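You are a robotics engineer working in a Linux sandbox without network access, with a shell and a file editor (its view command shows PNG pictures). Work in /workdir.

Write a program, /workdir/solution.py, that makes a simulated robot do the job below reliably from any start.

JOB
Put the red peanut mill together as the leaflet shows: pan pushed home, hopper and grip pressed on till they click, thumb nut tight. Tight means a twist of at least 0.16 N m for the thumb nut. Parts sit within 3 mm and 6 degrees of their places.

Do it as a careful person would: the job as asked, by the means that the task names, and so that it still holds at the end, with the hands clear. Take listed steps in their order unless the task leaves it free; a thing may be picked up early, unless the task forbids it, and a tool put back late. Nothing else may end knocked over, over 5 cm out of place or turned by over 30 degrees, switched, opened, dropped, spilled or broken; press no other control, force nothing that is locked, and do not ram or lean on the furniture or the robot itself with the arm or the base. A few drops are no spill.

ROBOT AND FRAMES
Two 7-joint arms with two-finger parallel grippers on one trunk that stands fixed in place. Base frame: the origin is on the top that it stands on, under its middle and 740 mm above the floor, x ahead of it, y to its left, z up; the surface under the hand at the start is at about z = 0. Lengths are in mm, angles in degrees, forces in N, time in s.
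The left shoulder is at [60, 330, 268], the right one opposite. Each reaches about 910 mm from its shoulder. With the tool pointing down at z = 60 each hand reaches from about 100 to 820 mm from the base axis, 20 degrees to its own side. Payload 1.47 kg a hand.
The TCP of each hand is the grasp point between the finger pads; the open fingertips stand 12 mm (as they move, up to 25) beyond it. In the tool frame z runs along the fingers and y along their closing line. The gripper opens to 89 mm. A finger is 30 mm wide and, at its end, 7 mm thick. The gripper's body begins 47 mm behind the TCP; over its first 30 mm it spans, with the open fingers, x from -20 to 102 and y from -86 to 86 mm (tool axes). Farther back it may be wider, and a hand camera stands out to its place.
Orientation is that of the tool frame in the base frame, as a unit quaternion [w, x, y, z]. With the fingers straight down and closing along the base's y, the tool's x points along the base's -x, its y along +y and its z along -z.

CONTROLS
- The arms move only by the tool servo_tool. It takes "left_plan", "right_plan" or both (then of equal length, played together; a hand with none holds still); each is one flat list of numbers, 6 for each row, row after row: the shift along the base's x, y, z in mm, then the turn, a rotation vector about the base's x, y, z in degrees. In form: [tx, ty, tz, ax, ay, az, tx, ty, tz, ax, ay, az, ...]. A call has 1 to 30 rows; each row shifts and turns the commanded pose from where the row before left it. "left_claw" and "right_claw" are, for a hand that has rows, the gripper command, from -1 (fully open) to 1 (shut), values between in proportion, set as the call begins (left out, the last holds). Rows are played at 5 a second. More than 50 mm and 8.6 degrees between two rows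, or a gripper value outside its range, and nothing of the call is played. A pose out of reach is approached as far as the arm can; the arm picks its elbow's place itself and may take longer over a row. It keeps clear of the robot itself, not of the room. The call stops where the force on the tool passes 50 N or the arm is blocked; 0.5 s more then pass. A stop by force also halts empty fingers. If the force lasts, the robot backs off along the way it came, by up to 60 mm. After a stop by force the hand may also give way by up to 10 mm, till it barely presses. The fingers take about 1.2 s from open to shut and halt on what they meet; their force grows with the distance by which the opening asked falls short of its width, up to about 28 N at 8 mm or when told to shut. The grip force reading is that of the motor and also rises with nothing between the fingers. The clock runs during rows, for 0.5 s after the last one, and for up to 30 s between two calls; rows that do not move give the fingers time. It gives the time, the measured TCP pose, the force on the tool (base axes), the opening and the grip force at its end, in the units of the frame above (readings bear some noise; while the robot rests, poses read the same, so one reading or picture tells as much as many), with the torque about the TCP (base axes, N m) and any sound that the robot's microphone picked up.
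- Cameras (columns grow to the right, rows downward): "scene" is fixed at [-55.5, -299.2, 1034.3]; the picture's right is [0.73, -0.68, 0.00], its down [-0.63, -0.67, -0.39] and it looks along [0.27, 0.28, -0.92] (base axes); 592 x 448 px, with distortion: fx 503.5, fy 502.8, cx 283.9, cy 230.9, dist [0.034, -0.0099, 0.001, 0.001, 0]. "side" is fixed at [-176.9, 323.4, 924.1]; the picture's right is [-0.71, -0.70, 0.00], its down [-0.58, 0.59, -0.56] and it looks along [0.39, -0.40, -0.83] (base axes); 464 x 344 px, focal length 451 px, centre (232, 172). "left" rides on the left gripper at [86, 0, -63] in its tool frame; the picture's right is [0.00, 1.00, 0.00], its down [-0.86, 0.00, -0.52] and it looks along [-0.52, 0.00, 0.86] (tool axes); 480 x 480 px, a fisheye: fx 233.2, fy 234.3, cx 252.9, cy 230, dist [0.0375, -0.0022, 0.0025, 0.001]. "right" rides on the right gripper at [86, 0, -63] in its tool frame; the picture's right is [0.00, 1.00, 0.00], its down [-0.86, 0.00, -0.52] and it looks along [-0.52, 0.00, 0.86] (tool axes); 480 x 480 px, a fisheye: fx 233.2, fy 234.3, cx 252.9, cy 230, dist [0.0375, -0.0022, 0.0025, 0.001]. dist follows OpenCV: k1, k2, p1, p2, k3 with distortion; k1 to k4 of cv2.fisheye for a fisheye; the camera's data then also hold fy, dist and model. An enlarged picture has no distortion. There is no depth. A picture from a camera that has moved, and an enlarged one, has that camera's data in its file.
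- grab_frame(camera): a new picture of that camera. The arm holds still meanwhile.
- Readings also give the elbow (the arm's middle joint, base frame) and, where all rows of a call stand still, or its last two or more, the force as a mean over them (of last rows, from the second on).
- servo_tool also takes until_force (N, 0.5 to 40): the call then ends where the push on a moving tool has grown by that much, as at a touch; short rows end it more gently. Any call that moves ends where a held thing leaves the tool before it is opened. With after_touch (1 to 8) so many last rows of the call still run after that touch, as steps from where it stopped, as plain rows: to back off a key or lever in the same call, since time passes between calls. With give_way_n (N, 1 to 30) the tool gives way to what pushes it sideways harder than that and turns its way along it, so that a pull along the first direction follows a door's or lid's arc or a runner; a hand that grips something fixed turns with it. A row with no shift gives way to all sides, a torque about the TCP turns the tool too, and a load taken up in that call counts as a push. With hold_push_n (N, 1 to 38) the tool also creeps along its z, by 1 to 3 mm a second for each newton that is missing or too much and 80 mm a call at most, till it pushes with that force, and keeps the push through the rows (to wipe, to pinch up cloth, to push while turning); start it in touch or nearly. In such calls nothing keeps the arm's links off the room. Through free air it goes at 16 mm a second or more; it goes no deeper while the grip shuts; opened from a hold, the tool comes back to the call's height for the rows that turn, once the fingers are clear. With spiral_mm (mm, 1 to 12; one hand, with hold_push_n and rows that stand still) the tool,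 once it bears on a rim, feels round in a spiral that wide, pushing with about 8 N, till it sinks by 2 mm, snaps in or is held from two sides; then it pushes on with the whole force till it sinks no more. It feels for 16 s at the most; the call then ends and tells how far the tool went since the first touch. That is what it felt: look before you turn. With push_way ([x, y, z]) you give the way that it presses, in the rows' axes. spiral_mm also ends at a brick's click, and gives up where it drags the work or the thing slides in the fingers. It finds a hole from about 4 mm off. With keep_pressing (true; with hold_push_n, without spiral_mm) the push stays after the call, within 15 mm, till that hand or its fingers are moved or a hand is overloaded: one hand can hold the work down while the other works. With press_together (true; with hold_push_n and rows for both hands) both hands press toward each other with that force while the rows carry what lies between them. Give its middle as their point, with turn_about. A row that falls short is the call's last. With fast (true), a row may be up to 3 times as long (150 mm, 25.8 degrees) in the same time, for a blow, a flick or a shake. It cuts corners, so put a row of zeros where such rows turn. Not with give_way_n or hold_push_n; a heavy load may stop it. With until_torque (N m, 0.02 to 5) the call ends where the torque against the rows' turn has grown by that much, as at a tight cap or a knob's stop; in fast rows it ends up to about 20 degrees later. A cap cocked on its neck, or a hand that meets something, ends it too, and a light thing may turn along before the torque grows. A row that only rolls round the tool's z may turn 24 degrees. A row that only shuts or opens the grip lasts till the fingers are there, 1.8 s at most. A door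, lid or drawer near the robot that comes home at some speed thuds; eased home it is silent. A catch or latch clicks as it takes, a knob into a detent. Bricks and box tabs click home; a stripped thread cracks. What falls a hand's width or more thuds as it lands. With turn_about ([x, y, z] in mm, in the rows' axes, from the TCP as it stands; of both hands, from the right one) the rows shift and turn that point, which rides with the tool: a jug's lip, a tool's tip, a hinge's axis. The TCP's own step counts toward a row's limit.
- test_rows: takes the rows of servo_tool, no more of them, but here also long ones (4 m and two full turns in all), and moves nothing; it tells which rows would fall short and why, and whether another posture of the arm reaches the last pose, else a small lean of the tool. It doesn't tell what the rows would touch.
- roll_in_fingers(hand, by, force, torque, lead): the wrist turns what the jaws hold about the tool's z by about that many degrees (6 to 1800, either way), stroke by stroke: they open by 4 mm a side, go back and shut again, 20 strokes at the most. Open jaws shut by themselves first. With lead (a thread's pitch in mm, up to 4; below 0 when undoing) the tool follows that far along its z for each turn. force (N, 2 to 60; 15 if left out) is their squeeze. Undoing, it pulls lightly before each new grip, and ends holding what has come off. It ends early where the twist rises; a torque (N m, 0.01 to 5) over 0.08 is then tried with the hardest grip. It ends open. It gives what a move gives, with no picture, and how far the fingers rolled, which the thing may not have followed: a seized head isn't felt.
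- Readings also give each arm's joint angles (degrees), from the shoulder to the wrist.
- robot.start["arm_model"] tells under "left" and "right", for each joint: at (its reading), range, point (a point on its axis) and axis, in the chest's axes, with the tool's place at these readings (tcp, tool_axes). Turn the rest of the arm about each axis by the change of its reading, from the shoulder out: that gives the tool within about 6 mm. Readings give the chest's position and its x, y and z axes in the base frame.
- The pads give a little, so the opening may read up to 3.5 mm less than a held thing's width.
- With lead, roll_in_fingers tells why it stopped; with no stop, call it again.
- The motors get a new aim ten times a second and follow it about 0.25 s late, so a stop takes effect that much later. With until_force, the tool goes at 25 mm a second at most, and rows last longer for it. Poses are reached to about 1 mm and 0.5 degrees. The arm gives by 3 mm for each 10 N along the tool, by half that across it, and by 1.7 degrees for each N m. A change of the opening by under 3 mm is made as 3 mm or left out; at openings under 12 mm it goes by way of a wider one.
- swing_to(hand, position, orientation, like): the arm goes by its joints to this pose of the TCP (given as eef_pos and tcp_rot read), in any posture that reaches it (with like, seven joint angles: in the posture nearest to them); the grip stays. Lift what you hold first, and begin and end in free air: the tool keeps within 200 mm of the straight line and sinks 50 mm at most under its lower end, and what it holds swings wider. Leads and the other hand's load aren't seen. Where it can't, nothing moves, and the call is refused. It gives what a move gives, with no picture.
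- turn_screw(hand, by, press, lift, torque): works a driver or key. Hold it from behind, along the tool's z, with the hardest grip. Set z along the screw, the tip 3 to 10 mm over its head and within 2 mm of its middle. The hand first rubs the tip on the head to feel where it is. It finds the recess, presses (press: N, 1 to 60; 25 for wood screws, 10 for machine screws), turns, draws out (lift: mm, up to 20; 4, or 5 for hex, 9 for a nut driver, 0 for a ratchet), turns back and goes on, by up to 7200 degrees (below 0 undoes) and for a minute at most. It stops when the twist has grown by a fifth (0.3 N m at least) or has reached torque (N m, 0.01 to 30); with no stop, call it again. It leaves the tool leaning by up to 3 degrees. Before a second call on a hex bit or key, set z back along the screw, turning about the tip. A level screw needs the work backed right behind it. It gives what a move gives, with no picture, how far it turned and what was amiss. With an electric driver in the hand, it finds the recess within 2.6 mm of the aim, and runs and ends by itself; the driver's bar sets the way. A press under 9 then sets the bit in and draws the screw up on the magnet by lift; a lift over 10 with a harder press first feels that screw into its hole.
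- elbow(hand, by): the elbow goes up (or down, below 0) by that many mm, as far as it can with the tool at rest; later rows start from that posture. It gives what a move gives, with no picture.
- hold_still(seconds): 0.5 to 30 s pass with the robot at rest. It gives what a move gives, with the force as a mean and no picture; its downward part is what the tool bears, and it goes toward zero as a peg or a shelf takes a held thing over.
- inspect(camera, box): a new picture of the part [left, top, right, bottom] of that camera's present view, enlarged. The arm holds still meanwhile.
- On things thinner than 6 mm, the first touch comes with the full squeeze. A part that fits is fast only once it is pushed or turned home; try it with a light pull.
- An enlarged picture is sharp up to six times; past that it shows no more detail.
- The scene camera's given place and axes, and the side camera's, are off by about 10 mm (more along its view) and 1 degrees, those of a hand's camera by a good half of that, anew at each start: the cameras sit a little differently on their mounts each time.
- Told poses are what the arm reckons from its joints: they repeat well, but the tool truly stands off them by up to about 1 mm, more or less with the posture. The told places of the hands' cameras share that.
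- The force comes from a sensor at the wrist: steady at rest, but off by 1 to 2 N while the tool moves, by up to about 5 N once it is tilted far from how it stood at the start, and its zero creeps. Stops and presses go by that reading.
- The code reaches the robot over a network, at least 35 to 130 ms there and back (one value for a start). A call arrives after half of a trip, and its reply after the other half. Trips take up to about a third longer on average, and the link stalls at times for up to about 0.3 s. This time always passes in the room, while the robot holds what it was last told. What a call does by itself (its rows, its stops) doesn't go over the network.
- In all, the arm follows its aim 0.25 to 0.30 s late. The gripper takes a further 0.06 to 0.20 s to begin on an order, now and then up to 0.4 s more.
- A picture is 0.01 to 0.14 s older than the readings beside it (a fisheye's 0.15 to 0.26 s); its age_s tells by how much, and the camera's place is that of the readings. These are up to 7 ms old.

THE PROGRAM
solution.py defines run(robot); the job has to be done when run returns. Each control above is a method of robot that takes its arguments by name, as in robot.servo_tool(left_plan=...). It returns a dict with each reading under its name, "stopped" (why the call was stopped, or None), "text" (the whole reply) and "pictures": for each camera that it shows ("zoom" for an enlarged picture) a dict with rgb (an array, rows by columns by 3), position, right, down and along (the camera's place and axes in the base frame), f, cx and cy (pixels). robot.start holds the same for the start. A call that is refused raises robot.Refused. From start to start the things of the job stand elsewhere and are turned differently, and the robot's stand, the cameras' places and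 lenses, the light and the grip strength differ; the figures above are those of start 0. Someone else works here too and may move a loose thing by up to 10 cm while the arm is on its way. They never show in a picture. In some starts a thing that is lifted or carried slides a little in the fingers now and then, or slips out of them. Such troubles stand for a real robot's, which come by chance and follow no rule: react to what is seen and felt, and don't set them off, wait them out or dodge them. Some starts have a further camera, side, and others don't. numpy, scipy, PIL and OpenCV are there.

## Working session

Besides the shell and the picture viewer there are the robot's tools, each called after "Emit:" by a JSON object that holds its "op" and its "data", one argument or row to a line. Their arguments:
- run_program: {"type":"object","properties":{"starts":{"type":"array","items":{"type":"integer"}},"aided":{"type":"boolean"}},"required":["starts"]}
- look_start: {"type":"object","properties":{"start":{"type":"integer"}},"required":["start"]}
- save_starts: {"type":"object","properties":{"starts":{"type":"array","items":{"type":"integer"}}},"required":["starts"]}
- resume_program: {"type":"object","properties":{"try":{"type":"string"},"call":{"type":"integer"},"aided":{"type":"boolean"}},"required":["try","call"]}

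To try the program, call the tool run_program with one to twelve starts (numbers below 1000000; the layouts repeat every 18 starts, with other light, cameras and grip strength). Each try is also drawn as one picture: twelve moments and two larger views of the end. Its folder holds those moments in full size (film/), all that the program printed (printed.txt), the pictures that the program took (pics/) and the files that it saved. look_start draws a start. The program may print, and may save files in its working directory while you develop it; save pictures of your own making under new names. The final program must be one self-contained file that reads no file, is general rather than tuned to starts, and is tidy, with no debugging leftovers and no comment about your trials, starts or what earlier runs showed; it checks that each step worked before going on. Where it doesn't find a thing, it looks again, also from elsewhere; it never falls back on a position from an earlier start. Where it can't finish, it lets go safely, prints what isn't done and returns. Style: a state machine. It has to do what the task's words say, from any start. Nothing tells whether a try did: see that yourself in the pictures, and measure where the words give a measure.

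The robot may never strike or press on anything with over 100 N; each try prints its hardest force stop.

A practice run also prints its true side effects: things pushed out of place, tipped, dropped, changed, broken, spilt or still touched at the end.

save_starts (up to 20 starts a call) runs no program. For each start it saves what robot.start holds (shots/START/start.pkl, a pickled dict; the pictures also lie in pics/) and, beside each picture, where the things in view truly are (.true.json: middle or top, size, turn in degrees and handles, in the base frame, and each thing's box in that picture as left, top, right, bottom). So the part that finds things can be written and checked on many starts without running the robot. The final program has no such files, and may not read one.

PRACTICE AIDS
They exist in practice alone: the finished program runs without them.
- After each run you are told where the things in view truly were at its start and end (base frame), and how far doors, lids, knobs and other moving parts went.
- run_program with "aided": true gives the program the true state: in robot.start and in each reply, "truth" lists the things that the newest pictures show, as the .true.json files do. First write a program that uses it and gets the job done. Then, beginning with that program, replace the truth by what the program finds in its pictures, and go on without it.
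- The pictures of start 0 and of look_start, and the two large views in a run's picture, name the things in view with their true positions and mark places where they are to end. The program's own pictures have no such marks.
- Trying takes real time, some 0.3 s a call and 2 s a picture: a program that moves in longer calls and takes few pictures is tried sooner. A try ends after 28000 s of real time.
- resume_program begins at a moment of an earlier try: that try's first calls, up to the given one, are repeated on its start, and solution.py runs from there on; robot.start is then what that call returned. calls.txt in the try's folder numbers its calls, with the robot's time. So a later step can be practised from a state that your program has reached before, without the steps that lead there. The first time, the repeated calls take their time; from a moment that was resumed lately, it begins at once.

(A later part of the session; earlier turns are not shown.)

```bash
cd /workdir; cat src/g1_world.py src/g2_locate.py
```

```text
# ---------------------------------------------------------------- what is known of the bench

UPRIGHT = np.eye(4)
FIXTURES = [(TABLE, UPRIGHT), (STAND, UPRIGHT), (FOOT, shift(60, 330)), (FOOT, shift(60, -330)),
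            (Body([block(-600, 900, 690, 1200, 0, 1200, False)]), UPRIGHT)]
BACK_WALL = Body([block(193, 400, -1200, 1200, 0, 1200, False), block(-35, 400, -1200, 1200, 600, 1200, False)])
CLUTTER = Body([block(-90, 900, 570, 1200, 0, 130, False), block(-90, 900, -1200, -570, 0, 130, False)])
UNSEEN = [(BACK_WALL, shift(450)),
          (Body([Prism([[(440, 0), (900, 0), (900, 270), (586, 270)]], -900, 900, False)]), turn(EX, 90))]
PARTS_TOP = 105.0
PARTS_LAYER = Body([block(60, 900, -900, 900, 0, PARTS_TOP, False)])
FLOOR = (TABLE, BODIES["board"], BODIES["fittings"])


class World:
    def __init__(self):
        self.mill = self.board = self.leaflet = None
        self.mill_in_doubt = True
        self.loose = {}
        self.seats = {"mill": np.eye(4)}
        self.square = 0.0

    def assembly(self, without=None):
        """The mill and what is on it, in the mill's frame."""
        return [(BODIES[name], seat) for name, seat in self.seats.items() if name != without]

    def stack(self):
        """The mill and those parts on it that have no play."""
        return [(BODIES[name], seat) for name, seat in self.seats.items() if name not in ("pan", "crank", "grip")]

    def mounted(self, without=None):
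        return [(body, self.mill @ seat) for body, seat in self.assembly(without)]

    def seat(self, name):
        """Where a part goes now: the crank follows the auger's square and the grip the crank's pin."""
        if name == "crank":
            return SEATS[name] @ turn(EZ, self.square)
        if name == "grip":
            return self.seats.get("crank", SEATS["crank"]) @ inv(SEATS["crank"]) @ SEATS[name]
        return SEATS[name]

    def turn_crank(self, place):
        """Notes the crank's pose in the mill's frame; the grip goes along."""
        before, self.seats["crank"] = self.seat("grip"), place
        if "grip" in self.seats:
            self.seats["grip"] = self.seat("grip") @ inv(before) @ self.seats["grip"]

    def spot_mill(self, views):
        """Notes where the mill stands if one of some overviews shows it; tells whether one does."""
        body, fits = BODIES["mill"], []
        for view in filter(shows_red, views):
            for _, guess in Chart([view], [BOARD_TOP]).search(body, UPRIGHT, range(0, 360, 5), 2):
                if view.covers(view.project(apply(guess, body.centre)), 40)[0]:
                    fits += [Fit(self.stack(), guess @ turn(EZ, spin), [view], (5, 5, 8, 0.8, 0.8, 3))
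                             for spin in (0, 90, 180, 270)]
        fit = max(fits, key=lambda fit: fit.score, default=None)
        if fit is None or fit.score < 0.3:
            return False
        self.mill, self.mill_in_doubt = level(fit.pose, BOARD_TOP), False
        return True

    def furniture(self):
        if self.board is None or self.leaflet is None:
            return FIXTURES + UNSEEN
        return FIXTURES + [(BODIES["board"], self.board), (BODIES["fittings"], self.board),
                           (CLUTTER, shift(y=self.board[1, 3])), (BODIES["leaflet"], self.leaflet),
                           (BACK_WALL, self.leaflet @ turn(EX, -90))]

    def strewn(self, without=None):
        return [(BODIES[name], at) for name, at in self.loose.items() if name != without]

    def things(self, without=None):
        """Everything that is known to stand on the bench."""
        return self.furniture() + self.strewn(without) + self.mounted(without)

    def hazards(self):
        """What a swinging arm keeps clear of: it stays above any place where a part might lie."""
        if self.mill_in_doubt:
            return self.furniture() + [(PARTS_LAYER, UPRIGHT), (PARTS_LAYER, shift(z=80))]
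        return self.things() + [(PARTS_LAYER, UPRIGHT)]


def level(T, height):
    """The pose set upright at a height."""
    return pose((*T[:2, 3], height)) @ turn(EZ, heading(T[:3, 0]))


def shows_red(view):
    red, green, blue = view.rgb.transpose(2, 0, 1)
    return np.mean((red > 2.0 * green + 8) & (blue > 0.7 * green)) > 0.02


def find_furniture(views, others):
    """The poses of the board and of the leaflet behind it."""
    chart = Chart(views, [0])
    matches = chart.search(BODIES["board"], UPRIGHT, np.arange(-102, -78, 0.5), 3)
    board = best_fit(BODIES["board"], [at for _, at in matches], views, (4, 4, 0, 0, 0, 0.7), others, play=2)

    def behind(poses):
        gaps = np.array([apply(inv(board.pose) @ at, [(0, -210, 0), (0, 210, 0)])[:, 1].min() for at in poses]) - 140
        return (gaps > 12) & (gaps < 150)

    lower_edge = Body([block(-1, 1, -210, 210, 0, 2)], 4.0)
    matches = chart.search(lower_edge, UPRIGHT, np.arange(-8, 8.1, 0.5), 3, behind)
    guesses = [at @ shift(y=y) @ turn(EX, 90) for _, at in matches for y in (-20, 0, 20)]
    leaflet = best_fit(BODIES["leaflet"], guesses, views, (2, 7, 0, 0, 0, 0.5), others, play=2)
    if min(board.score, leaflet.score) < 0.3:
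        raise Trouble("the board or the leaflet wasn't made out")
    return board.pose, leaflet.pose


# How a part is likely to lie, and how else it may come to rest: the axis and the angle of its tilt,
# and the step of its turns about the vertical. The parts that are easiest to tell come first.
RESTS = {"pan": [(EY, 0, 5)], "hopper": [(EY, 0, 360)], "cover": [(EY, 0, 360)], "crank": [(EY, 0, 5)],
         "burr": [(EY, 0, 15)], "auger": [(EY, 0, 360), (EY, 90, 8)], "nut": [(EY, 0, 360), (EY, 45, 30)],
         "grip": [(EY, 83, 15)]}
TUMBLES = {"pan": [(EY, 180, 5), (EY, 90, 5), (EY, -90, 5)], "hopper": [(EY, 90, 8)],
           "cover": [(EY, 180, 360), (EY, 90, 10)], "crank": [(EY, 190, 5), (EX, 90, 5), (EX, -90, 5)],
           "burr": [(EY, 180, 15), (EX, 90, 10)], "auger": [], "nut": [(EY, 180, 360), (EY, 90, 15)],
           "grip": [(EY, 0, 360)]}

# The middle of each part's plainest outline: turned over about it, the part looks much the same.
CORES = {"pan": (0, 37.5, 18), "burr": (0, 0, 12), "auger": (0, 0, 41), "hopper": (0, 0, 28), "cover": (0, 0, 12.5),
         "crank": (37.5, 0, 5), "nut": (0, 0, 9.5), "grip": (0, 0, 19)}


def turned_over(name):
    return turn(EX, 180, CORES[name])


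def lookalikes(name, place):
    """The poses that a part's pose may have been mistaken for; nothing shows which end of the hopper is which."""
    turns = [(EX, 180)] * (name != "hopper") + [(EY, 180), (EZ, 180)] * (name in ("pan", "crank"))
    turns += [(EZ, spin) for spin in range(30, 180, 30) if name == "burr"]
    return [place @ turn(axis, degrees, CORES[name]) for axis, degrees in turns]


def find_part(name, chart, world, count, tumbled):
    """Fits of a part, the best first, at places that nothing else takes up."""
    body, things, fits = BODIES[name], world.things(name), []
    core = body_balls(body) * (1, 1, 1, 0)
    core = core[body.distance(core[:, :3]) < 0.5]
    solids = [(each, at) for each, at in things if each not in FLOOR]

    def free(poses):
        middles = (poses @ np.r_[body.centre, 1])[:, :3]
        taken = [np.all(np.abs(apply(inv(at), middles) - each.centre) < each.high - each.centre, 1)
                 for each, at in world.strewn(name)]
        return (room_among(solids, carried(poses, core)) > -1.5) & ~np.any(taken, 0)

    for axis, tilt, step in RESTS[name] + TUMBLES[name] * tumbled:
        for score, guess in chart.search(body, turn(axis, tilt), range(0, 360, step), count, free):
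            clear = best_views(chart.views, apply(guess, body.centre), solids)
            fit = Fit([(body, UPRIGHT)], guess, clear, (2.5, 2.5, 3, 9, 9, 4), things)
            fits.append((score * (fit.score - 0.2) * np.sqrt(fit.points / len(fit.scores)), fit))
    return [fit for _, fit in sorted(fits, key=lambda pair: -pair[0]) if fit.score > 0.15 and fit.weakest > 0.06]
```

```bash
cd /workdir; cat src/a_head.py src/b1_shapes.py src/b2_models.py
```

```text
"""Assembles the peanut mill as its leaflet shows.

Lengths are in mm, angles in degrees, poses are 4 x 4 matrices in the robot's base frame.
"""
import contextlib
import functools
import itertools
from collections import Counter, namedtuple

import cv2
import numpy as np
from scipy.linalg import block_diag
from scipy.ndimage import map_coordinates
from scipy.optimize import least_squares
from scipy.spatial.transform import Rotation

HANDS = ("left", "right")
EX, EY, EZ = np.eye(3)


def other(hand):
    return HANDS[hand == "left"]


def side(hand):
    return 1 if hand == "left" else -1


# ---------------------------------------------------------------- poses

def unit(v):
    v = np.asarray(v, float)
    return v / (np.linalg.norm(v, axis=-1, keepdims=True) + 1e-12)


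def pose(position=(0, 0, 0), rotation=None):
    T = np.eye(4)
    T[:3, 3] = position
    if rotation is not None:
        T[:3, :3] = rotation
    return T


def shift(x=0.0, y=0.0, z=0.0):
    return pose((x, y, z))


def turn(axis, degrees, about=(0, 0, 0)):
    R = Rotation.from_rotvec(unit(axis) * degrees, degrees=True).as_matrix()
    return pose(np.asarray(about, float) - R @ about, R)


def inv(T):
    return pose(-T[:3, :3].T @ T[:3, 3], T[:3, :3].T)


def apply(T, points):
    return np.asarray(points, float) @ T[:3, :3].T + T[:3, 3]


def rotvec(R):
    return Rotation.from_matrix(R[..., :3, :3]).as_rotvec(degrees=True)


def twist(x):
    """The pose of a shift and a rotation vector in radians."""
    return pose(x[:3], Rotation.from_rotvec(x[3:6]).as_matrix())


def angle(a, b):
    return float(np.degrees(np.arccos(np.clip(unit(a) @ unit(b), -1, 1))))


def heading(v):
    return float(np.degrees(np.arctan2(v[1], v[0])))


def wrap(degrees, period=360):
    return (degrees + period / 2) % period - period / 2


def gap(A, B):
    """The distance and the angle between two poses."""
    return (float(np.linalg.norm(A[:3, 3] - B[:3, 3])),
            float(np.linalg.norm(rotvec(A[:3, :3] @ B[:3, :3].T))))


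def blend(A, B, s):
    R = Rotation.from_rotvec(s * rotvec(B[:3, :3] @ A[:3, :3].T), degrees=True).as_matrix()
    return pose(A[:3, 3] + s * (B[:3, 3] - A[:3, 3]), R @ A[:3, :3])


def tool_down(position, yaw=0.0, lean=0.0):
    """Fingers down; the camera looks toward yaw, and the tips lean that way."""
    return pose(position) @ turn(EZ, yaw) @ turn(EY, 180 - lean)


# ---------------------------------------------------------------- solid shapes

SMOOTH = np.cos(np.radians(21))


def arc(radius, start=0.0, end=360.0, centre=(0, 0), count=None):
    count = count or max(4, int(abs(end - start) / 10) + 1)
    a = np.radians(np.linspace(start, end, count, endpoint=abs(end - start) < 360))
    return np.c_[np.cos(a), np.sin(a)] * radius + centre


def rectangle(x0, x1, y0, y1):
    return np.array([(x0, y0), (x1, y0), (x1, y1), (x0, y1)], float)


def along_loop(loop, spacing):
    """Evenly spaced points of a closed polygon, and its direction there."""
    steps = np.roll(loop, -1, 0) - loop
    ends = np.cumsum(np.linalg.norm(steps, axis=1))
    count = max(4, int(ends[-1] / spacing))
    s = (np.arange(count) + 0.5) * ends[-1] / count
    i = np.searchsorted(ends, s)
    return loop[i] + steps[i] - unit(steps[i]) * (ends[i] - s)[:, None], unit(steps[i])


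def corners(loop):
    steps = unit(np.roll(loop, -1, 0) - loop)
    return loop[np.sum(steps * np.roll(steps, 1, 0), 1) < SMOOTH]


class Outline:
    """The signed distance to a flat figure: one polygon less the others."""

    def __init__(self, loops):
        self.loops = [np.asarray(loop, float) for loop in loops]
        self.low, self.high = self.loops[0].min(0) - 12, self.loops[0].max(0) + 12
        self.cell = max(0.2, (self.high - self.low).max() / 700)
        mask = np.zeros(np.ceil((self.high - self.low) / self.cell).astype(int)[::-1] + 1, np.uint8)
        for i, loop in enumerate(self.loops):
            cv2.fillPoly(mask, [np.round((loop - self.low) / self.cell * 16).astype(np.int32)], int(i == 0), shift=4)
        outside, inside = (cv2.distanceTransform(m, cv2.DIST_L2, 0) for m in (1 - mask, mask))
        self.field = (outside - inside + mask) * self.cell

    def distance(self, uv):
        near = np.clip(uv, self.low, self.high)
        value = map_coordinates(self.field, ((near - self.low) / self.cell).T[::-1], order=1, mode="nearest")
        beyond = np.maximum(np.abs(uv - (self.low + self.high) / 2) - (self.high - self.low) / 2 + 12, 0)
        return np.where(np.any(near != uv, 1), np.maximum(value, np.hypot(*beyond.T)), value)


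class Prism:
    def __init__(self, loops, bottom, top, edges=True):
        self.outline, self.bottom, self.top, self.edges = Outline(loops), bottom, top, edges
        self.box = np.r_[self.outline.low + 12, bottom], np.r_[self.outline.high - 12, top]

    def distance(self, p):
        a, b = self.outline.distance(p[:, :2]), np.maximum(self.bottom - p[:, 2], p[:, 2] - self.top)
        return np.where((a > 0) & (b > 0), np.hypot(a, b), np.maximum(a, b))

    def creases(self, spacing):
        """Rows of a point and the edge's direction."""
        heights = along_loop(np.array([(0, self.bottom), (0, self.top)], float), spacing)[0][:, 1]
        for loop in self.outline.loops:
            points, ways = along_loop(loop, spacing)
            yield from ([*p, z, *w, 0] for z in (self.bottom, self.top) for p, w in zip(points, ways))
            yield from ([*c, z, 0, 0, 1] for c in corners(loop) for z in heights[:len(heights) // 2])

    def contours(self, eye, spacing):
        return np.zeros((0, 6))


class Lathe:
    """A counter-clockwise profile of (radius, height), spun about an upright axis."""

    def __init__(self, profile, centre=(0, 0), edges=True):
        self.profile, self.centre, self.edges = np.array(profile, float), np.array(centre, float), edges
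        self.outline = Outline([np.where(self.profile == (0, np.nan), -3, self.profile)])
        radius, top = self.profile.max(0)
        self.box = np.r_[self.centre - radius, self.profile[:, 1].min()], np.r_[self.centre + radius, top]

    def distance(self, p):
        return self.outline.distance(np.c_[np.hypot(*(p[:, :2] - self.centre).T), p[:, 2]])

    def creases(self, spacing):
        for radius, z in corners(self.profile):
            if radius:
                ring = arc(1, count=max(12, int(2 * np.pi * radius / spacing)))
                yield from ([*(self.centre + radius * c), z, -c[1], c[0], 0] for c in ring)

    def contours(self, eye, spacing):
        """Where the surface turns away from the eye."""
        points, ways = along_loop(self.profile, spacing)
        keep = (points[:, 0] > 0) & (ways[:, 1] > 0.05)
        (r, z), (nz, nr) = points[keep].T, (ways[keep] * (-1, 1)).T
        side = eye[:2] - self.centre
        cos = (nr * r - nz * (eye[2] - z)) / (nr * np.hypot(*side) + 1e-9)
        r, z, nr, nz, cos = (np.tile(v[np.abs(cos) < 1], 2) for v in (r, z, nr, nz, cos))
        a = np.arctan2(side[1], side[0]) + np.arccos(cos) * np.repeat((1, -1), len(cos) // 2)
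        out = np.c_[np.cos(a), np.sin(a)]
        p = np.c_[self.centre + out * r[:, None], z]
        rows = [np.c_[p, unit(np.cross(np.c_[out * nr[:, None], nz], p - eye))]]
        steps = unit(np.roll(self.profile, -1, 0) - self.profile)
        for (r, z), below, above in zip(self.profile, np.roll(steps, 1, 0), steps):
            if r and SMOOTH <= below @ above:
                out = arc(1, count=int(2 * np.pi * r / spacing))
                p = np.c_[self.centre + out * r, np.full(len(out), z)]
                facing = [np.sum(np.c_[out * w[1], np.full(len(out), -w[0])] * (eye - p), 1) for w in (below, above)]
                rows.append(np.c_[p, -out[:, 1], out[:, 0], 0 * p[:, 2]][facing[0] * facing[1] < 0])
        return np.vstack(rows)


def block(x0, x1, y0, y1, z0, z1, edges=True):
    return Prism([rectangle(x0, x1, y0, y1)], z0, z1, edges)


class Body:
    """A union of shapes, with the edges that it shows to a camera."""

    def __init__(self, shapes, spacing=1.5):
        self.shapes, self.spacing = shapes, spacing
        self.low = np.min([s.box[0] for s in shapes], 0)
        self.high = np.max([s.box[1] for s in shapes], 0)
        self.centre, self.radius = (self.low + self.high) / 2, np.linalg.norm(self.high - self.low) / 2
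        rows = np.array([row for s in shapes if s.edges for row in s.creases(spacing)], float).reshape(-1, 6)
        a = unit(np.cross(rows[:, 3:], (0.36, 0.48, 0.8)))
        ring = arc(max(0.9, spacing / 4), 3, 363, count=32)
        around = rows[:, None, :3] + ring[:, :1] * a[:, None] + ring[:, 1:] * np.cross(rows[:, 3:], a)[:, None]
        filled = (self.distance(around.reshape(-1, 3), 2) < 0.08).reshape(-1, 32).sum(1)
        self.creases = rows[(np.abs(filled - 17) > 2) & (filled < 29)]

    def distance(self, p, limit=60.0):
        """The signed distance of points, cut off at the limit."""
        d = np.full(len(p), float(limit))
        close = np.flatnonzero(np.all((p > self.low - limit) & (p < self.high + limit), 1))
        for shape in self.shapes if len(close) else ():
            near = close[np.all((p[close] > shape.box[0] - limit) & (p[close] < shape.box[1] + limit), 1)]
            if len(near):
                d[near] = np.minimum(d[near], shape.distance(p[near]))
        return d

    def lowest(self, at):
        return apply(at, self.creases[:, :3])[:, 2].min()

    def hides(self, points, eye, depth=0.35):
        """Whether the body lies between each point and the eye."""
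        ways = unit(eye - points)
        middle = np.sum((self.centre - points) * ways, 1)
        half = np.sqrt(np.maximum(0, self.radius ** 2 + middle ** 2 - np.sum((self.centre - points) ** 2, 1)))
        first = np.maximum(middle - half, 0.6)
        last = np.minimum(middle + half, np.linalg.norm(eye - points, axis=1) - 12)
        hit = np.flatnonzero((half > 0) & (last > first))
        s = first[hit, None] + (last - first)[hit, None] * np.linspace(0, 1, 48) ** 1.5
        samples = points[hit, None] + s[..., None] * ways[hit, None]
        hidden = np.zeros(len(points), bool)
        hidden[hit] = (self.distance(samples.reshape(-1, 3), 1) < -depth).reshape(-1, 48).any(1)
        return hidden

    def edges(self, eye):
        """Rows of a point and a direction, whether they are hidden or not."""
        return np.vstack([self.creases] + [s.contours(eye, self.spacing) for s in self.shapes if s.edges])

# ---------------------------------------------------------------- the mill, its parts and its surroundings
# A part's origin is on its underside, on its axis. The mill's front is its -y.

BOARD_TOP = 8.0
ROD_TOP = 164.5
CRANK_THROW = 75.0


def mill_body():
    plate = np.vstack([arc(14, a, a + 90, c) for a, c in
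                       ((0, (48, 41)), (90, (-48, 41)), (180, (-48, -81)), (270, (48, -81)))])
    wall = np.array([(27.3, 36), (27.3, -33), (30.3, -40), (39, -40), (39, 43)])
    outlets = [arc(4.5, centre=c, count=20) for c in arc(14.5, count=4)]
    socket = np.vstack([arc(33, 10.1, 169.9, count=20), arc(26.1, 167.2, 12.8, count=20)])
    return Body([Prism([plate], 0, 10), Prism([np.vstack([wall, wall[::-1] * (-1, 1)])], 10, 54),
                 Prism([rectangle(-39, 39, -40, 43)] + outlets, 54, 62),
                 Prism([socket], 62, 74), Prism([-socket], 62, 74),
                 Lathe([(0, 62), (3, 62), (3, ROD_TOP - 1), (2, ROD_TOP), (0, ROD_TOP)])], 2.5)


def pan_body():
    outer = [(-26, 0), (26, 0), (26, 72), (23, 75), (-23, 75), (-26, 72)]
    return Body([Prism([outer, rectangle(-23.1, 23.1, 3, 71)], 4, 36), Prism([outer], 0, 4),
                 block(-7, 7, -30, 0, 9, 35)], 2.0)


def auger_body():
    return Body([Lathe([(3.3, 0), (16.2, 0), (17.2, 1), (17.2, 4), (9.4, 24), (9.4, 81.3), (3.3, 81.3)]),
                 Lathe([(3.3, 81), (6.6, 81), (6.6, 91), (3.3, 91)], edges=False),
                 Lathe([(4, 28), (15.3, 28), (15.3, 55), (4, 55)], edges=False)])


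def crank_body():
    outline = np.vstack([arc(14.5, 28.9, 331.1, count=30), arc(11, -140.5, 140.5, (CRANK_THROW, 0), count=28)])
    return Body([Prism([outline, rectangle(-6.8, 6.8, -6.8, 6.8)], 0, 10),
                 Lathe([(0, 10), (4, 10), (4, 24.8), (2.8, 26), (0, 26)], (CRANK_THROW, 0))])


BODIES = {
    "mill": mill_body(),
    "pan": pan_body(),
    "burr": Body([Lathe([(18, 0), (24.5, 0), (25.5, 1), (25.5, 22.8), (24.3, 24), (21.4, 24)]),
                  block(24, 33.6, -5, 5, 0, 11.2), block(-33.6, -24, -5, 5, 0, 11.2)]),
    "auger": auger_body(),
    "hopper": Body([Lathe([(25.9, 0), (29.5, 0), (29.5, 56), (25.9, 56)])], 2.0),
    "cover": Body([Lathe([(10, 0), (24.4, 0), (25.4, 1), (25.4, 7), (29.5, 7), (29.5, 16.5), (28, 18), (10, 18)])]),
    "crank": crank_body(),
    "nut": Body([Lathe([(3.3, 0), (9, 0), (9, 4), (13.4, 4), (13.4, 15), (3.3, 15)])], 1.0),
    "grip": Body([Lathe([(0, 17), (4.3, 17), (4.3, 0), (12, 0), (12, 18), (14.5, 24), (14.5, 30.5), (13.6, 33.2),
                         (12, 35.2), (9.6, 36.6), (6, 38), (0, 38)])], 1.0),
    "board": Body([block(-310, 310, -140, 140, 0, BOARD_TOP)], 12.0),
    "fittings": Body([block(125, 135, 30, 80, BOARD_TOP, 16), block(175, 185, 30, 80, BOARD_TOP, 16),
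                      Lathe([(0, BOARD_TOP), (2.8, BOARD_TOP), (2.8, 24), (0, 24)], (215, -70))]),
    "leaflet": Body([Prism([[(0, 0), (193, 0), (150, 263), (146, 265)]], -210, 210)], 12.0),
}

# The square at the auger's top, which takes the crank.
SQUARE = Body([block(-6.5, 6.5, -6.5, 6.5, 81.3, 89.8), block(-5.3, 5.3, -5.3, 5.3, 89, 91)], 0.6)

# The table, the robot's stand and the feet of its arms, in the base frame.
TABLE = Body([block(-90, 900, -900, 900, -40, 0, False)])
STAND = Body([Lathe([(0, 0), (52, 0), (52, 50), (36, 76), (24, 100), (0, 100)]), block(-115, 80, -27, 27, 100, 121),
              Lathe([(0, 120), (20, 120), (24, 300), (45, 700), (0, 700)], (-14, 0))], 4.0)
FOOT = Body([Lathe([(0, 0), (64, 0), (64, 10), (50, 10), (50, 320), (0, 320)])], 4.0)

# Where each part belongs, in the mill's frame.
SEATS = {"mill": shift(), "pan": shift(0, -39, 10), "burr": shift(z=62), "auger": shift(z=62), "hopper": shift(z=74),
         "cover": shift(z=123), "crank": shift(z=143.3), "nut": shift(z=154), "grip": shift(CRANK_THROW, 0, 154)}


# ---------------------------------------------------------------- the gripper, in the tool's frame

FULL_OPENING = 88.8
FINGER = Body([block(-15.5, 15.5, 0.3, 7.5, -38, 0.3, False), block(-12, 12, 6, 13, -50, -7, False),
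               block(-15, 15, 3, 45, -85, -38, False)])
PALM = Body([block(-26, 33, -56, 56, -150, -44, False)])


def fingertip(opening):
    """How far the fingertips stand beyond the TCP."""
    return float(np.sqrt(54.7 ** 2 - (opening / 2 - 9.4) ** 2) - 30)


def gripper_screens(tool, opening):
    finger = shift(0, opening / 2, fingertip(opening))
    return [(FINGER, tool @ finger), (FINGER, tool @ turn(EZ, 180) @ finger), (PALM, tool)]
```

```bash
cd /workdir; cat src/b3_vision.py src/f_find.py
```

```text
# ---------------------------------------------------------------- pictures and pose fitting

# How well a model's edges match a picture where the thing isn't; more than that is evidence.
CHANCE = 0.25


class View:
    """A picture with its camera's pose, and what of the robot stands in front of the lens."""

    def __init__(self, picture, camera, screens=()):
        self.rgb, self.camera, self.screens = picture["rgb"], camera, list(screens)
        self.focal = np.array([picture["f"], picture.get("fy", picture["f"])])
        self.middle = np.array([picture["cx"], picture["cy"]])
        self.fisheye = picture["dist"] if picture.get("model") == "fisheye" else None
        self.cache = {}

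    @property
    def eye(self):
        return self.camera[:3, 3]

    def project(self, points):
        p = (np.atleast_2d(points) - self.eye) @ self.camera[:3, :3]
        if self.fisheye is None:
            return p[:, :2] / np.maximum(p[:, 2:], 1) * self.focal + self.middle
        r = np.hypot(p[:, 0], p[:, 1]) + 1e-9
        t = np.arctan2(r, p[:, 2])
        bent = t * np.polyval([*self.fisheye[::-1], 1], t * t)
        return p[:, :2] * (bent / r)[:, None] * self.focal + self.middle

    def covers(self, uv, border=3):
        inside = np.all((uv > border) & (uv < np.array(self.rgb.shape[1::-1]) - 1 - border), 1)
        if self.fisheye is not None:
            inside &= np.linalg.norm((uv - self.middle) / self.focal, axis=1) < 1.08
        return inside

    def scale(self, point):
        """Pixels for each mm at a point."""
        return self.focal[0] / np.linalg.norm(point - self.eye)

    def tones(self):
        return np.log(self.rgb.astype(np.float32) + 30)

    def slopes(self, blur):
        """The picture's gradients and their noise."""
        if blur not in self.cache:
            smooth = cv2.GaussianBlur(self.tones(), (0, 0), blur)
            gx, gy = (cv2.Sobel(smooth, cv2.CV_32F, *d, scale=blur / 8) for d in ((1, 0), (0, 1)))
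            noise = np.median(np.sqrt(np.sum(gx[::3, ::3] ** 2 + gy[::3, ::3] ** 2, 2)))
            self.cache[blur] = gx, gy, float(np.clip(noise, 0.003, 0.012))
        return self.cache[blur]

    def profiles(self, uv, normals, offsets, blur):
        """How clear an edge crosses each normal at each offset, from 0 to 1."""
        gx, gy, noise = self.slopes(blur)
        at = (uv[:, None] + offsets[:, None] * normals[:, None]).astype(np.float32)
        gx, gy = (cv2.remap(g, at, None, cv2.INTER_LINEAR) for g in (gx, gy))
        nx, ny = normals.T[:, :, None, None]
        across, along = np.sum((gx * nx + gy * ny) ** 2, 2), np.sum((gx * ny - gy * nx) ** 2, 2)
        strength = np.sqrt(np.maximum(0, across - 4 * along - noise ** 2))
        return np.sqrt(across), strength / (strength + 4 * noise)


def visible_edges(pieces, T, view, others=(), most=900):
    """Edge points and directions, in the base frame, of pieces (body, pose) that move with T."""
    placed = [(body, T @ at) for body, at in pieces]
    found = []
    for body, at in placed:
        rows = body.edges(apply(inv(at), view.eye))
        points, ways = apply(at, rows[:, :3]), rows[:, 3:] @ at[:3, :3].T
        keep = np.flatnonzero(view.covers(view.project(points)) &
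                              (np.abs(np.sum(unit(points - view.eye) * ways, 1)) < 0.97))
        keep = keep[np.linspace(0, len(keep) - 1, min(most, len(keep))).astype(int)]
        for cover, where in placed + list(others) + view.screens:
            back = inv(where)
            keep = keep[~cover.hides(apply(back, points[keep]), apply(back, view.eye))]
        found.append(np.c_[points, ways][keep])
    return np.vstack(found)


class Trace:
    """The edges that one view shows near a model's edges, and how the model's edges move with its pose."""

    def __init__(self, view, rows, pivot, reach):
        points = rows[:, :3]
        self.scale = view.scale(points.mean(0))
        self.uv = view.project(points)
        flow = np.stack([view.project(points + 0.1 * e) - self.uv for e in np.eye(3)], 2) * 10
        self.normals = unit(np.einsum("nij,nj->ni", flow, rows[:, 3:]))[:, ::-1] * (1, -1)
        push = np.einsum("ni,nij->nj", self.normals, flow)
        self.jacobian = np.c_[push, np.cross(points - pivot, push)]
        span = max(4.0, reach * self.scale)
        self.step = 2.0 if span > 45 else 1.0
        self.offsets = np.arange(-np.ceil(span / self.step), np.ceil(span / self.step) + 1) * self.step
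        height, clear = view.profiles(self.uv, self.normals, self.offsets, 1.8 if span > 45 else 1.1)
        before, here, after = height[:, :-2], height[:, 1:-1], height[:, 2:]
        peak = (here > before) & (here >= after)
        self.peaks = np.pad(clear[:, 1:-1] * peak, ((0, 0), (1, 1)))
        exact = self.offsets[1:-1] + self.step * (after - before) / (2 * np.maximum(2 * here - before - after, 1e-9))
        best = np.argsort(-self.peaks[:, 1:-1], 1)[:, :7]
        self.places = np.take_along_axis(exact * peak, best, 1)
        self.weights = np.take_along_axis(self.peaks[:, 1:-1], best, 1)

    def merits(self, moves, width):
        """For many small moves of the model, how near its edges come to those of the picture."""
        near = np.exp(-0.5 * ((self.offsets[:, None, None] - self.places) / max(width * self.scale, 1)) ** 2)
        table = (near * self.weights).max(2)
        table[[0, -1]] = 0
        index = np.clip(np.rint((moves @ self.jacobian.T - self.offsets[0]) / self.step), 0, len(table) - 1)
        return table[index.astype(int), np.arange(table.shape[1])].mean(1)

    def pull(self, move, width):
        """The weight and the miss in pixels of each edge point."""
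        miss = self.places - (self.jacobian @ move)[:, None]
        width = max(width * self.scale, 0.7)
        near = self.weights * np.exp(-0.5 * (miss / width) ** 2)
        total = near.sum(1) + 1e-9
        return total / (total + 0.15) / (width ** 2 + 1), np.sum(near * miss, 1) / total

    def support(self, move):
        """How well the picture bears out all the edges, and those of the direction that it bears out least."""
        miss = self.places - (self.jacobian @ move)[:, None]
        borne = (self.weights * np.exp(-0.5 * (miss / max(0.4 * self.scale, 0.9)) ** 2)).max(1)
        shares = (self.normals @ arc(1, 0, 157.5, count=8).T) ** 4 + 1e-9
        return borne.mean(), np.min(borne @ shares / shares.sum(0))


class Fit:
    """The pose at which a model's edges match those of some views."""

    def __init__(self, pieces, guess, views, spread, others=(), pivot=None, play=0.5, frame=np.eye(4)):
        """spread: how far the guess may be off, in mm along and degrees about the axes of the frame."""
        self.pose, self.scores, self.information = guess, [0.0], np.zeros((6, 6))
        self.score = self.weakest = self.points = self.evidence = 0
        centre = pieces[0][0].centre if pivot is None else pivot
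        sigma = np.r_[spread[:3], np.radians(spread[3:])] + 1e-4
        wide = min(30.0, 2 * (sigma[:3].max() + 0.6 * pieces[0][0].radius * sigma[3:].max()))
        scatter = np.kron(np.eye(2), frame[:3, :3]) * sigma
        prior = np.linalg.inv(scatter @ scatter.T)
        stages = (max(wide, 4.0), 250), (max(wide / 3, 3.0), 400), (2.5, 700), (1.5, 900)
        for stage, (reach, most) in enumerate(stages):
            self.pivot = apply(self.pose, centre)
            seen = [(view, visible_edges(pieces, self.pose, view, others, most)) for view in views]
            traces = [Trace(view, rows, self.pivot, reach) for view, rows in seen if len(rows) > 12]
            if not traces:
                return
            off = np.r_[self.pivot - apply(guess, centre), np.radians(rotvec(self.pose @ inv(guess)))]
            if stage < 2:
                move = self.explore(traces, off, prior, scatter / (1 + 1.5 * stage), reach)
                moves = self.settle(traces, move, off, prior, play, (reach / 12, reach / 20))
            else:
                moves = self.settle(traces, np.zeros(6), off, prior, play, (reach / 3.5, reach / 5, reach / 8))
            self.pose = pose(self.pivot) @ twist(moves[0]) @ pose(-self.pivot) @ self.pose
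        supports = np.array([trace.support(move) for trace, move in zip(traces, moves[1:])])
        counts = [len(trace.uv) for trace in traces]
        self.scores, self.points = supports[:, 0], sum(counts)
        self.score, self.weakest = np.average(supports, 0, np.minimum(counts, 100))
        self.evidence = (self.scores - CHANCE) @ counts / len(views)

    def beats(self, rival, margin):
        """Whether this fit has more evidence than another, by a margin for each edge point."""
        return self.evidence > rival.evidence + margin * rival.points / len(rival.scores)

    @staticmethod
    def explore(traces, off, prior, scatter, reach):
        """A random search that narrows down on the best moves."""
        random = np.random.default_rng(0)
        best = np.zeros((1, 6))
        for count, narrow, width in ((1500, 1.0, 1 / 7), (700, 0.35, 1 / 11), (500, 0.15, 1 / 18)):
            moves = np.vstack([best, best[np.arange(count) % len(best)] +
                               random.normal(size=(count, 6)) @ scatter.T * narrow])
            merit = np.mean([trace.merits(moves, reach * width) for trace in traces], 0)
            best = moves[np.argsort(0.002 * np.sum((moves + off) @ prior * (moves + off), 1) - merit)[:20]]
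        return best[0]

    def settle(self, traces, move, off, prior, play, widths):
        """Weighted least squares; each camera may stand off its told place by about the play."""
        size = 6 + 3 * len(traces)
        x = np.r_[move, np.zeros(size - 6)]
        prior = block_diag(prior, np.eye(size - 6) / (play if len(traces) > 1 else 1e-3) ** 2)
        maps = [np.c_[np.eye(6), np.eye(6, 3) @ np.eye(3, size - 6, 3 * i)] for i in range(len(traces))]
        for width in np.repeat(widths, 4):
            H, g = np.zeros((size, size)), np.zeros(size)
            for trace, M in zip(traces, maps):
                weight, miss = trace.pull(M @ x, width)
                J = trace.jacobian @ M
                H, g = H + 0.4 * J.T @ (J * weight[:, None]), g + 0.4 * J.T @ (weight * miss)
            x = x + np.linalg.solve(H + prior, g - prior @ (x + np.r_[off, np.zeros(size - 6)]))
        self.information = H[:6, :6]
        return [x[:6]] + [M @ x for M in maps]


def solve_mount(sightings, mount, mill):
    """A camera's true pose on its hand and the mill's pose, from the mill's fits in views from several sides.

    A sighting is the tool's pose and the fit that was made with the camera on the given mount.
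    """
    def unpack(x):
        return mount @ twist(x[:6]), pose(x[6:9]) @ mill @ turn(EZ, np.degrees(x[9]))

    def misses(x):
        truly, place = unpack(x)
        found = [x[:3] / 6, x[3:6] / 0.012, [(place[2, 3] - BOARD_TOP) / 0.4]]
        for tool, fit in sightings:
            drift = tool @ mount @ inv(truly) @ inv(tool) @ place @ inv(fit.pose)
            miss = np.r_[apply(drift, fit.pivot) - fit.pivot, np.radians(rotvec(drift))]
            doubt = np.linalg.inv(fit.information + 1e-6 * np.eye(6)) * 9 + np.diag([0.5] * 3 + [0.002] * 3) ** 2
            found.append(np.linalg.solve(np.linalg.cholesky(doubt), miss))
        return np.concatenate(found)

    result = least_squares(misses, np.zeros(10), loss="soft_l1", x_scale=[1, 1, 1, .005, .005, .005, 1, 1, 1, .005])
    return *unpack(result.x), float(np.sqrt(np.mean(result.fun ** 2)))



# ---------------------------------------------------------------- finding things

BENCH = np.array([(-80.0, -640.0), (720.0, 640.0)])


def around(point, reach):
    return point[:2] + np.array([(-reach, -reach), (reach, reach)])


class Chart:
    """The edges of some views, sorted by direction and laid onto level planes over the table."""

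    CELL, LEVEL, WAYS = 2.0, 4.0, 8

    def __init__(self, views, heights=(0, 8, 16), bounds=BENCH):
        """Things are sought within the bounds, with their lowest points at the heights."""
        self.views, self.heights, self.low = views, heights, bounds[0]
        self.size = tuple(((bounds[1] - bounds[0]) / self.CELL).astype(int))
        self.sheets = [sheet for sheet in map(self.flatten, views) if sheet]
        self.layers = {}

    def flatten(self, view):
        """A view's edges as if they lay on the table, on a grid of 1 mm."""
        def grid(low, high, cell):
            xy = np.stack(np.meshgrid(*(np.arange(a, b, cell) for a, b in zip(low, high))), 2)
            uv = view.project(np.c_[xy.reshape(-1, 2), np.zeros(xy.size // 2)])
            return xy, uv.reshape(xy.shape).astype(np.float32), view.covers(uv).reshape(xy.shape[:2])

        xy, _, seen = grid(self.low - 60, self.low + np.array(self.size) * self.CELL + 60, 10)
        if not seen.any():
            return None
        low = xy[seen].min(0) - 10
        _, uv, seen = grid(low, xy[seen].max(0) + 10, 1)
        zoom = view.scale(np.r_[xy.mean((0, 1)), 0])
        tones = cv2.GaussianBlur(view.tones(), (0, 0), max(0.5, 0.5 * zoom))
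        flat = cv2.GaussianBlur(cv2.remap(tones, uv, None, cv2.INTER_LINEAR), (0, 0), 0.7)
        gx, gy = (cv2.Sobel(flat, cv2.CV_32F, *d, scale=1 / 8) for d in ((1, 0), (0, 1)))
        xx, xy, yy = ((a * b).sum(2) for a, b in ((gx, gx), (gx, gy), (gy, gy)))
        noise = np.clip(np.median(np.sqrt(xx + yy)[seen]), 0.004, 0.012)
        ways = []
        for c, s in arc(1, 0, 180, count=self.WAYS + 1)[:-1]:
            across = c * c * xx + 2 * c * s * xy + s * s * yy
            strength = np.sqrt(np.maximum(0, across - 6 * (xx + yy - across) - 2 * noise ** 2))
            ways.append(cv2.dilate((250 * seen * strength / (strength + 4 * noise)).astype(np.uint8), np.ones((3, 3))))
        return view.eye, low, ways, seen.astype(np.uint8)

    def layer(self, level):
        if level not in self.layers:
            total, most = np.zeros((2, self.WAYS, *self.size[::-1]), np.uint16)
            count = np.zeros(self.size[::-1], np.uint16)
            for eye, low, ways, seen in self.sheets:
                grow = eye[2] / (eye[2] - level * self.LEVEL)
                warp = np.c_[np.eye(2) * grow * self.CELL, eye[:2] + (self.low - eye[:2]) * grow - low]
                laid = [cv2.warpAffine(m, warp, self.size, flags=cv2.INTER_LINEAR | cv2.WARP_INVERSE_MAP)
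                        for m in ways + [seen]]
                total, most, count = total + laid[:-1], np.maximum(most, laid[:-1]), count + laid[-1]
            self.layers[level] = ((most + total // np.maximum(count, 1)) // 2).astype(np.uint8)
        return self.layers[level]

    def match(self, rows):
        """How well edges (rows of a point and a direction) fit when shifted to each cell."""
        total = np.zeros(self.size[::-1], np.uint16)
        cells = np.rint(rows[:, :3] / (self.CELL, self.CELL, self.LEVEL)).astype(int)
        ways = np.rint(np.arctan2(rows[:, 3], -rows[:, 4]) / np.pi * self.WAYS).astype(int) % self.WAYS
        width, height = self.size
        for (x, y, level), way in zip(cells, ways):
            if abs(x) < width and abs(y) < height:
                total[max(0, -y):height - max(0, y), max(0, -x):width - max(0, x)] += \
                    self.layer(level)[way, max(0, y):height + min(0, y), max(0, x):width + min(0, x)]
        return total.astype(np.float32) / (250 * len(rows))

    def search(self, body, attitude, yaws, count, allowed=None):
        """The best matches of a body that rests in an attitude, as scores and poses."""
        rest = shift(z=-body.lowest(attitude)) @ attitude
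        rest = pose(-apply(rest, body.centre) * (1, 1, 0)) @ rest
        eye = apply(inv(rest), (0, 0, 450))
        rows = body.edges(eye)
        rows = rows[~body.hides(rows[:, :3], eye) & (np.abs(rows[:, 3:] @ rest[2, :3]) < 0.75)]
        rows = rows[np.random.default_rng(0).permutation(len(rows))[:70 if len(yaws) > 6 else 200]]
        placings = [shift(z=z) @ turn(EZ, yaw) @ rest for yaw in yaws for z in self.heights]
        best, which = np.zeros(self.size[::-1], np.float32), np.zeros(self.size[::-1], int)
        for i, T in enumerate(placings):
            score = self.match(np.c_[apply(T, rows[:, :3]), rows[:, 3:] @ T[:3, :3].T])
            which[score > best] = i
            best = np.maximum(best, score)
        y, x = np.nonzero((best >= cv2.dilate(best, np.ones((9, 9)))) & (best > 0.3 * best.max()))
        poses = np.array([pose((*(self.low + self.CELL * np.array(cell)), 0)) @ placings[i]
                          for *cell, i in zip(x, y, which[y, x])]).reshape(-1, 4, 4)
        order = np.argsort(-best[y, x])
        if allowed and len(order):
            order = order[allowed(poses[order])]
        return [(float(best[y[i], x[i]]), poses[i]) for i in order[:count]]


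def best_views(views, point, things):
    """The three sharpest of the views that have a point well in sight."""
    def shows(view):
        hidden = any(body.hides(apply(inv(at), [point]), apply(inv(at), view.eye))[0] for body, at in things)
        return view.covers(view.project(point), 14 * view.scale(point))[0] and not hidden

    return sorted(filter(shows, views), key=lambda view: -view.scale(point))[:3]


def best_fit(body, guesses, views, spread, others=(), **options):
    fits = [Fit([(body, np.eye(4))], guess, views, spread, others, **options) for guess in guesses]
    if not fits:
        raise Trouble("nothing in the pictures looks like what is sought")
    return max(fits, key=lambda fit: fit.evidence)
```

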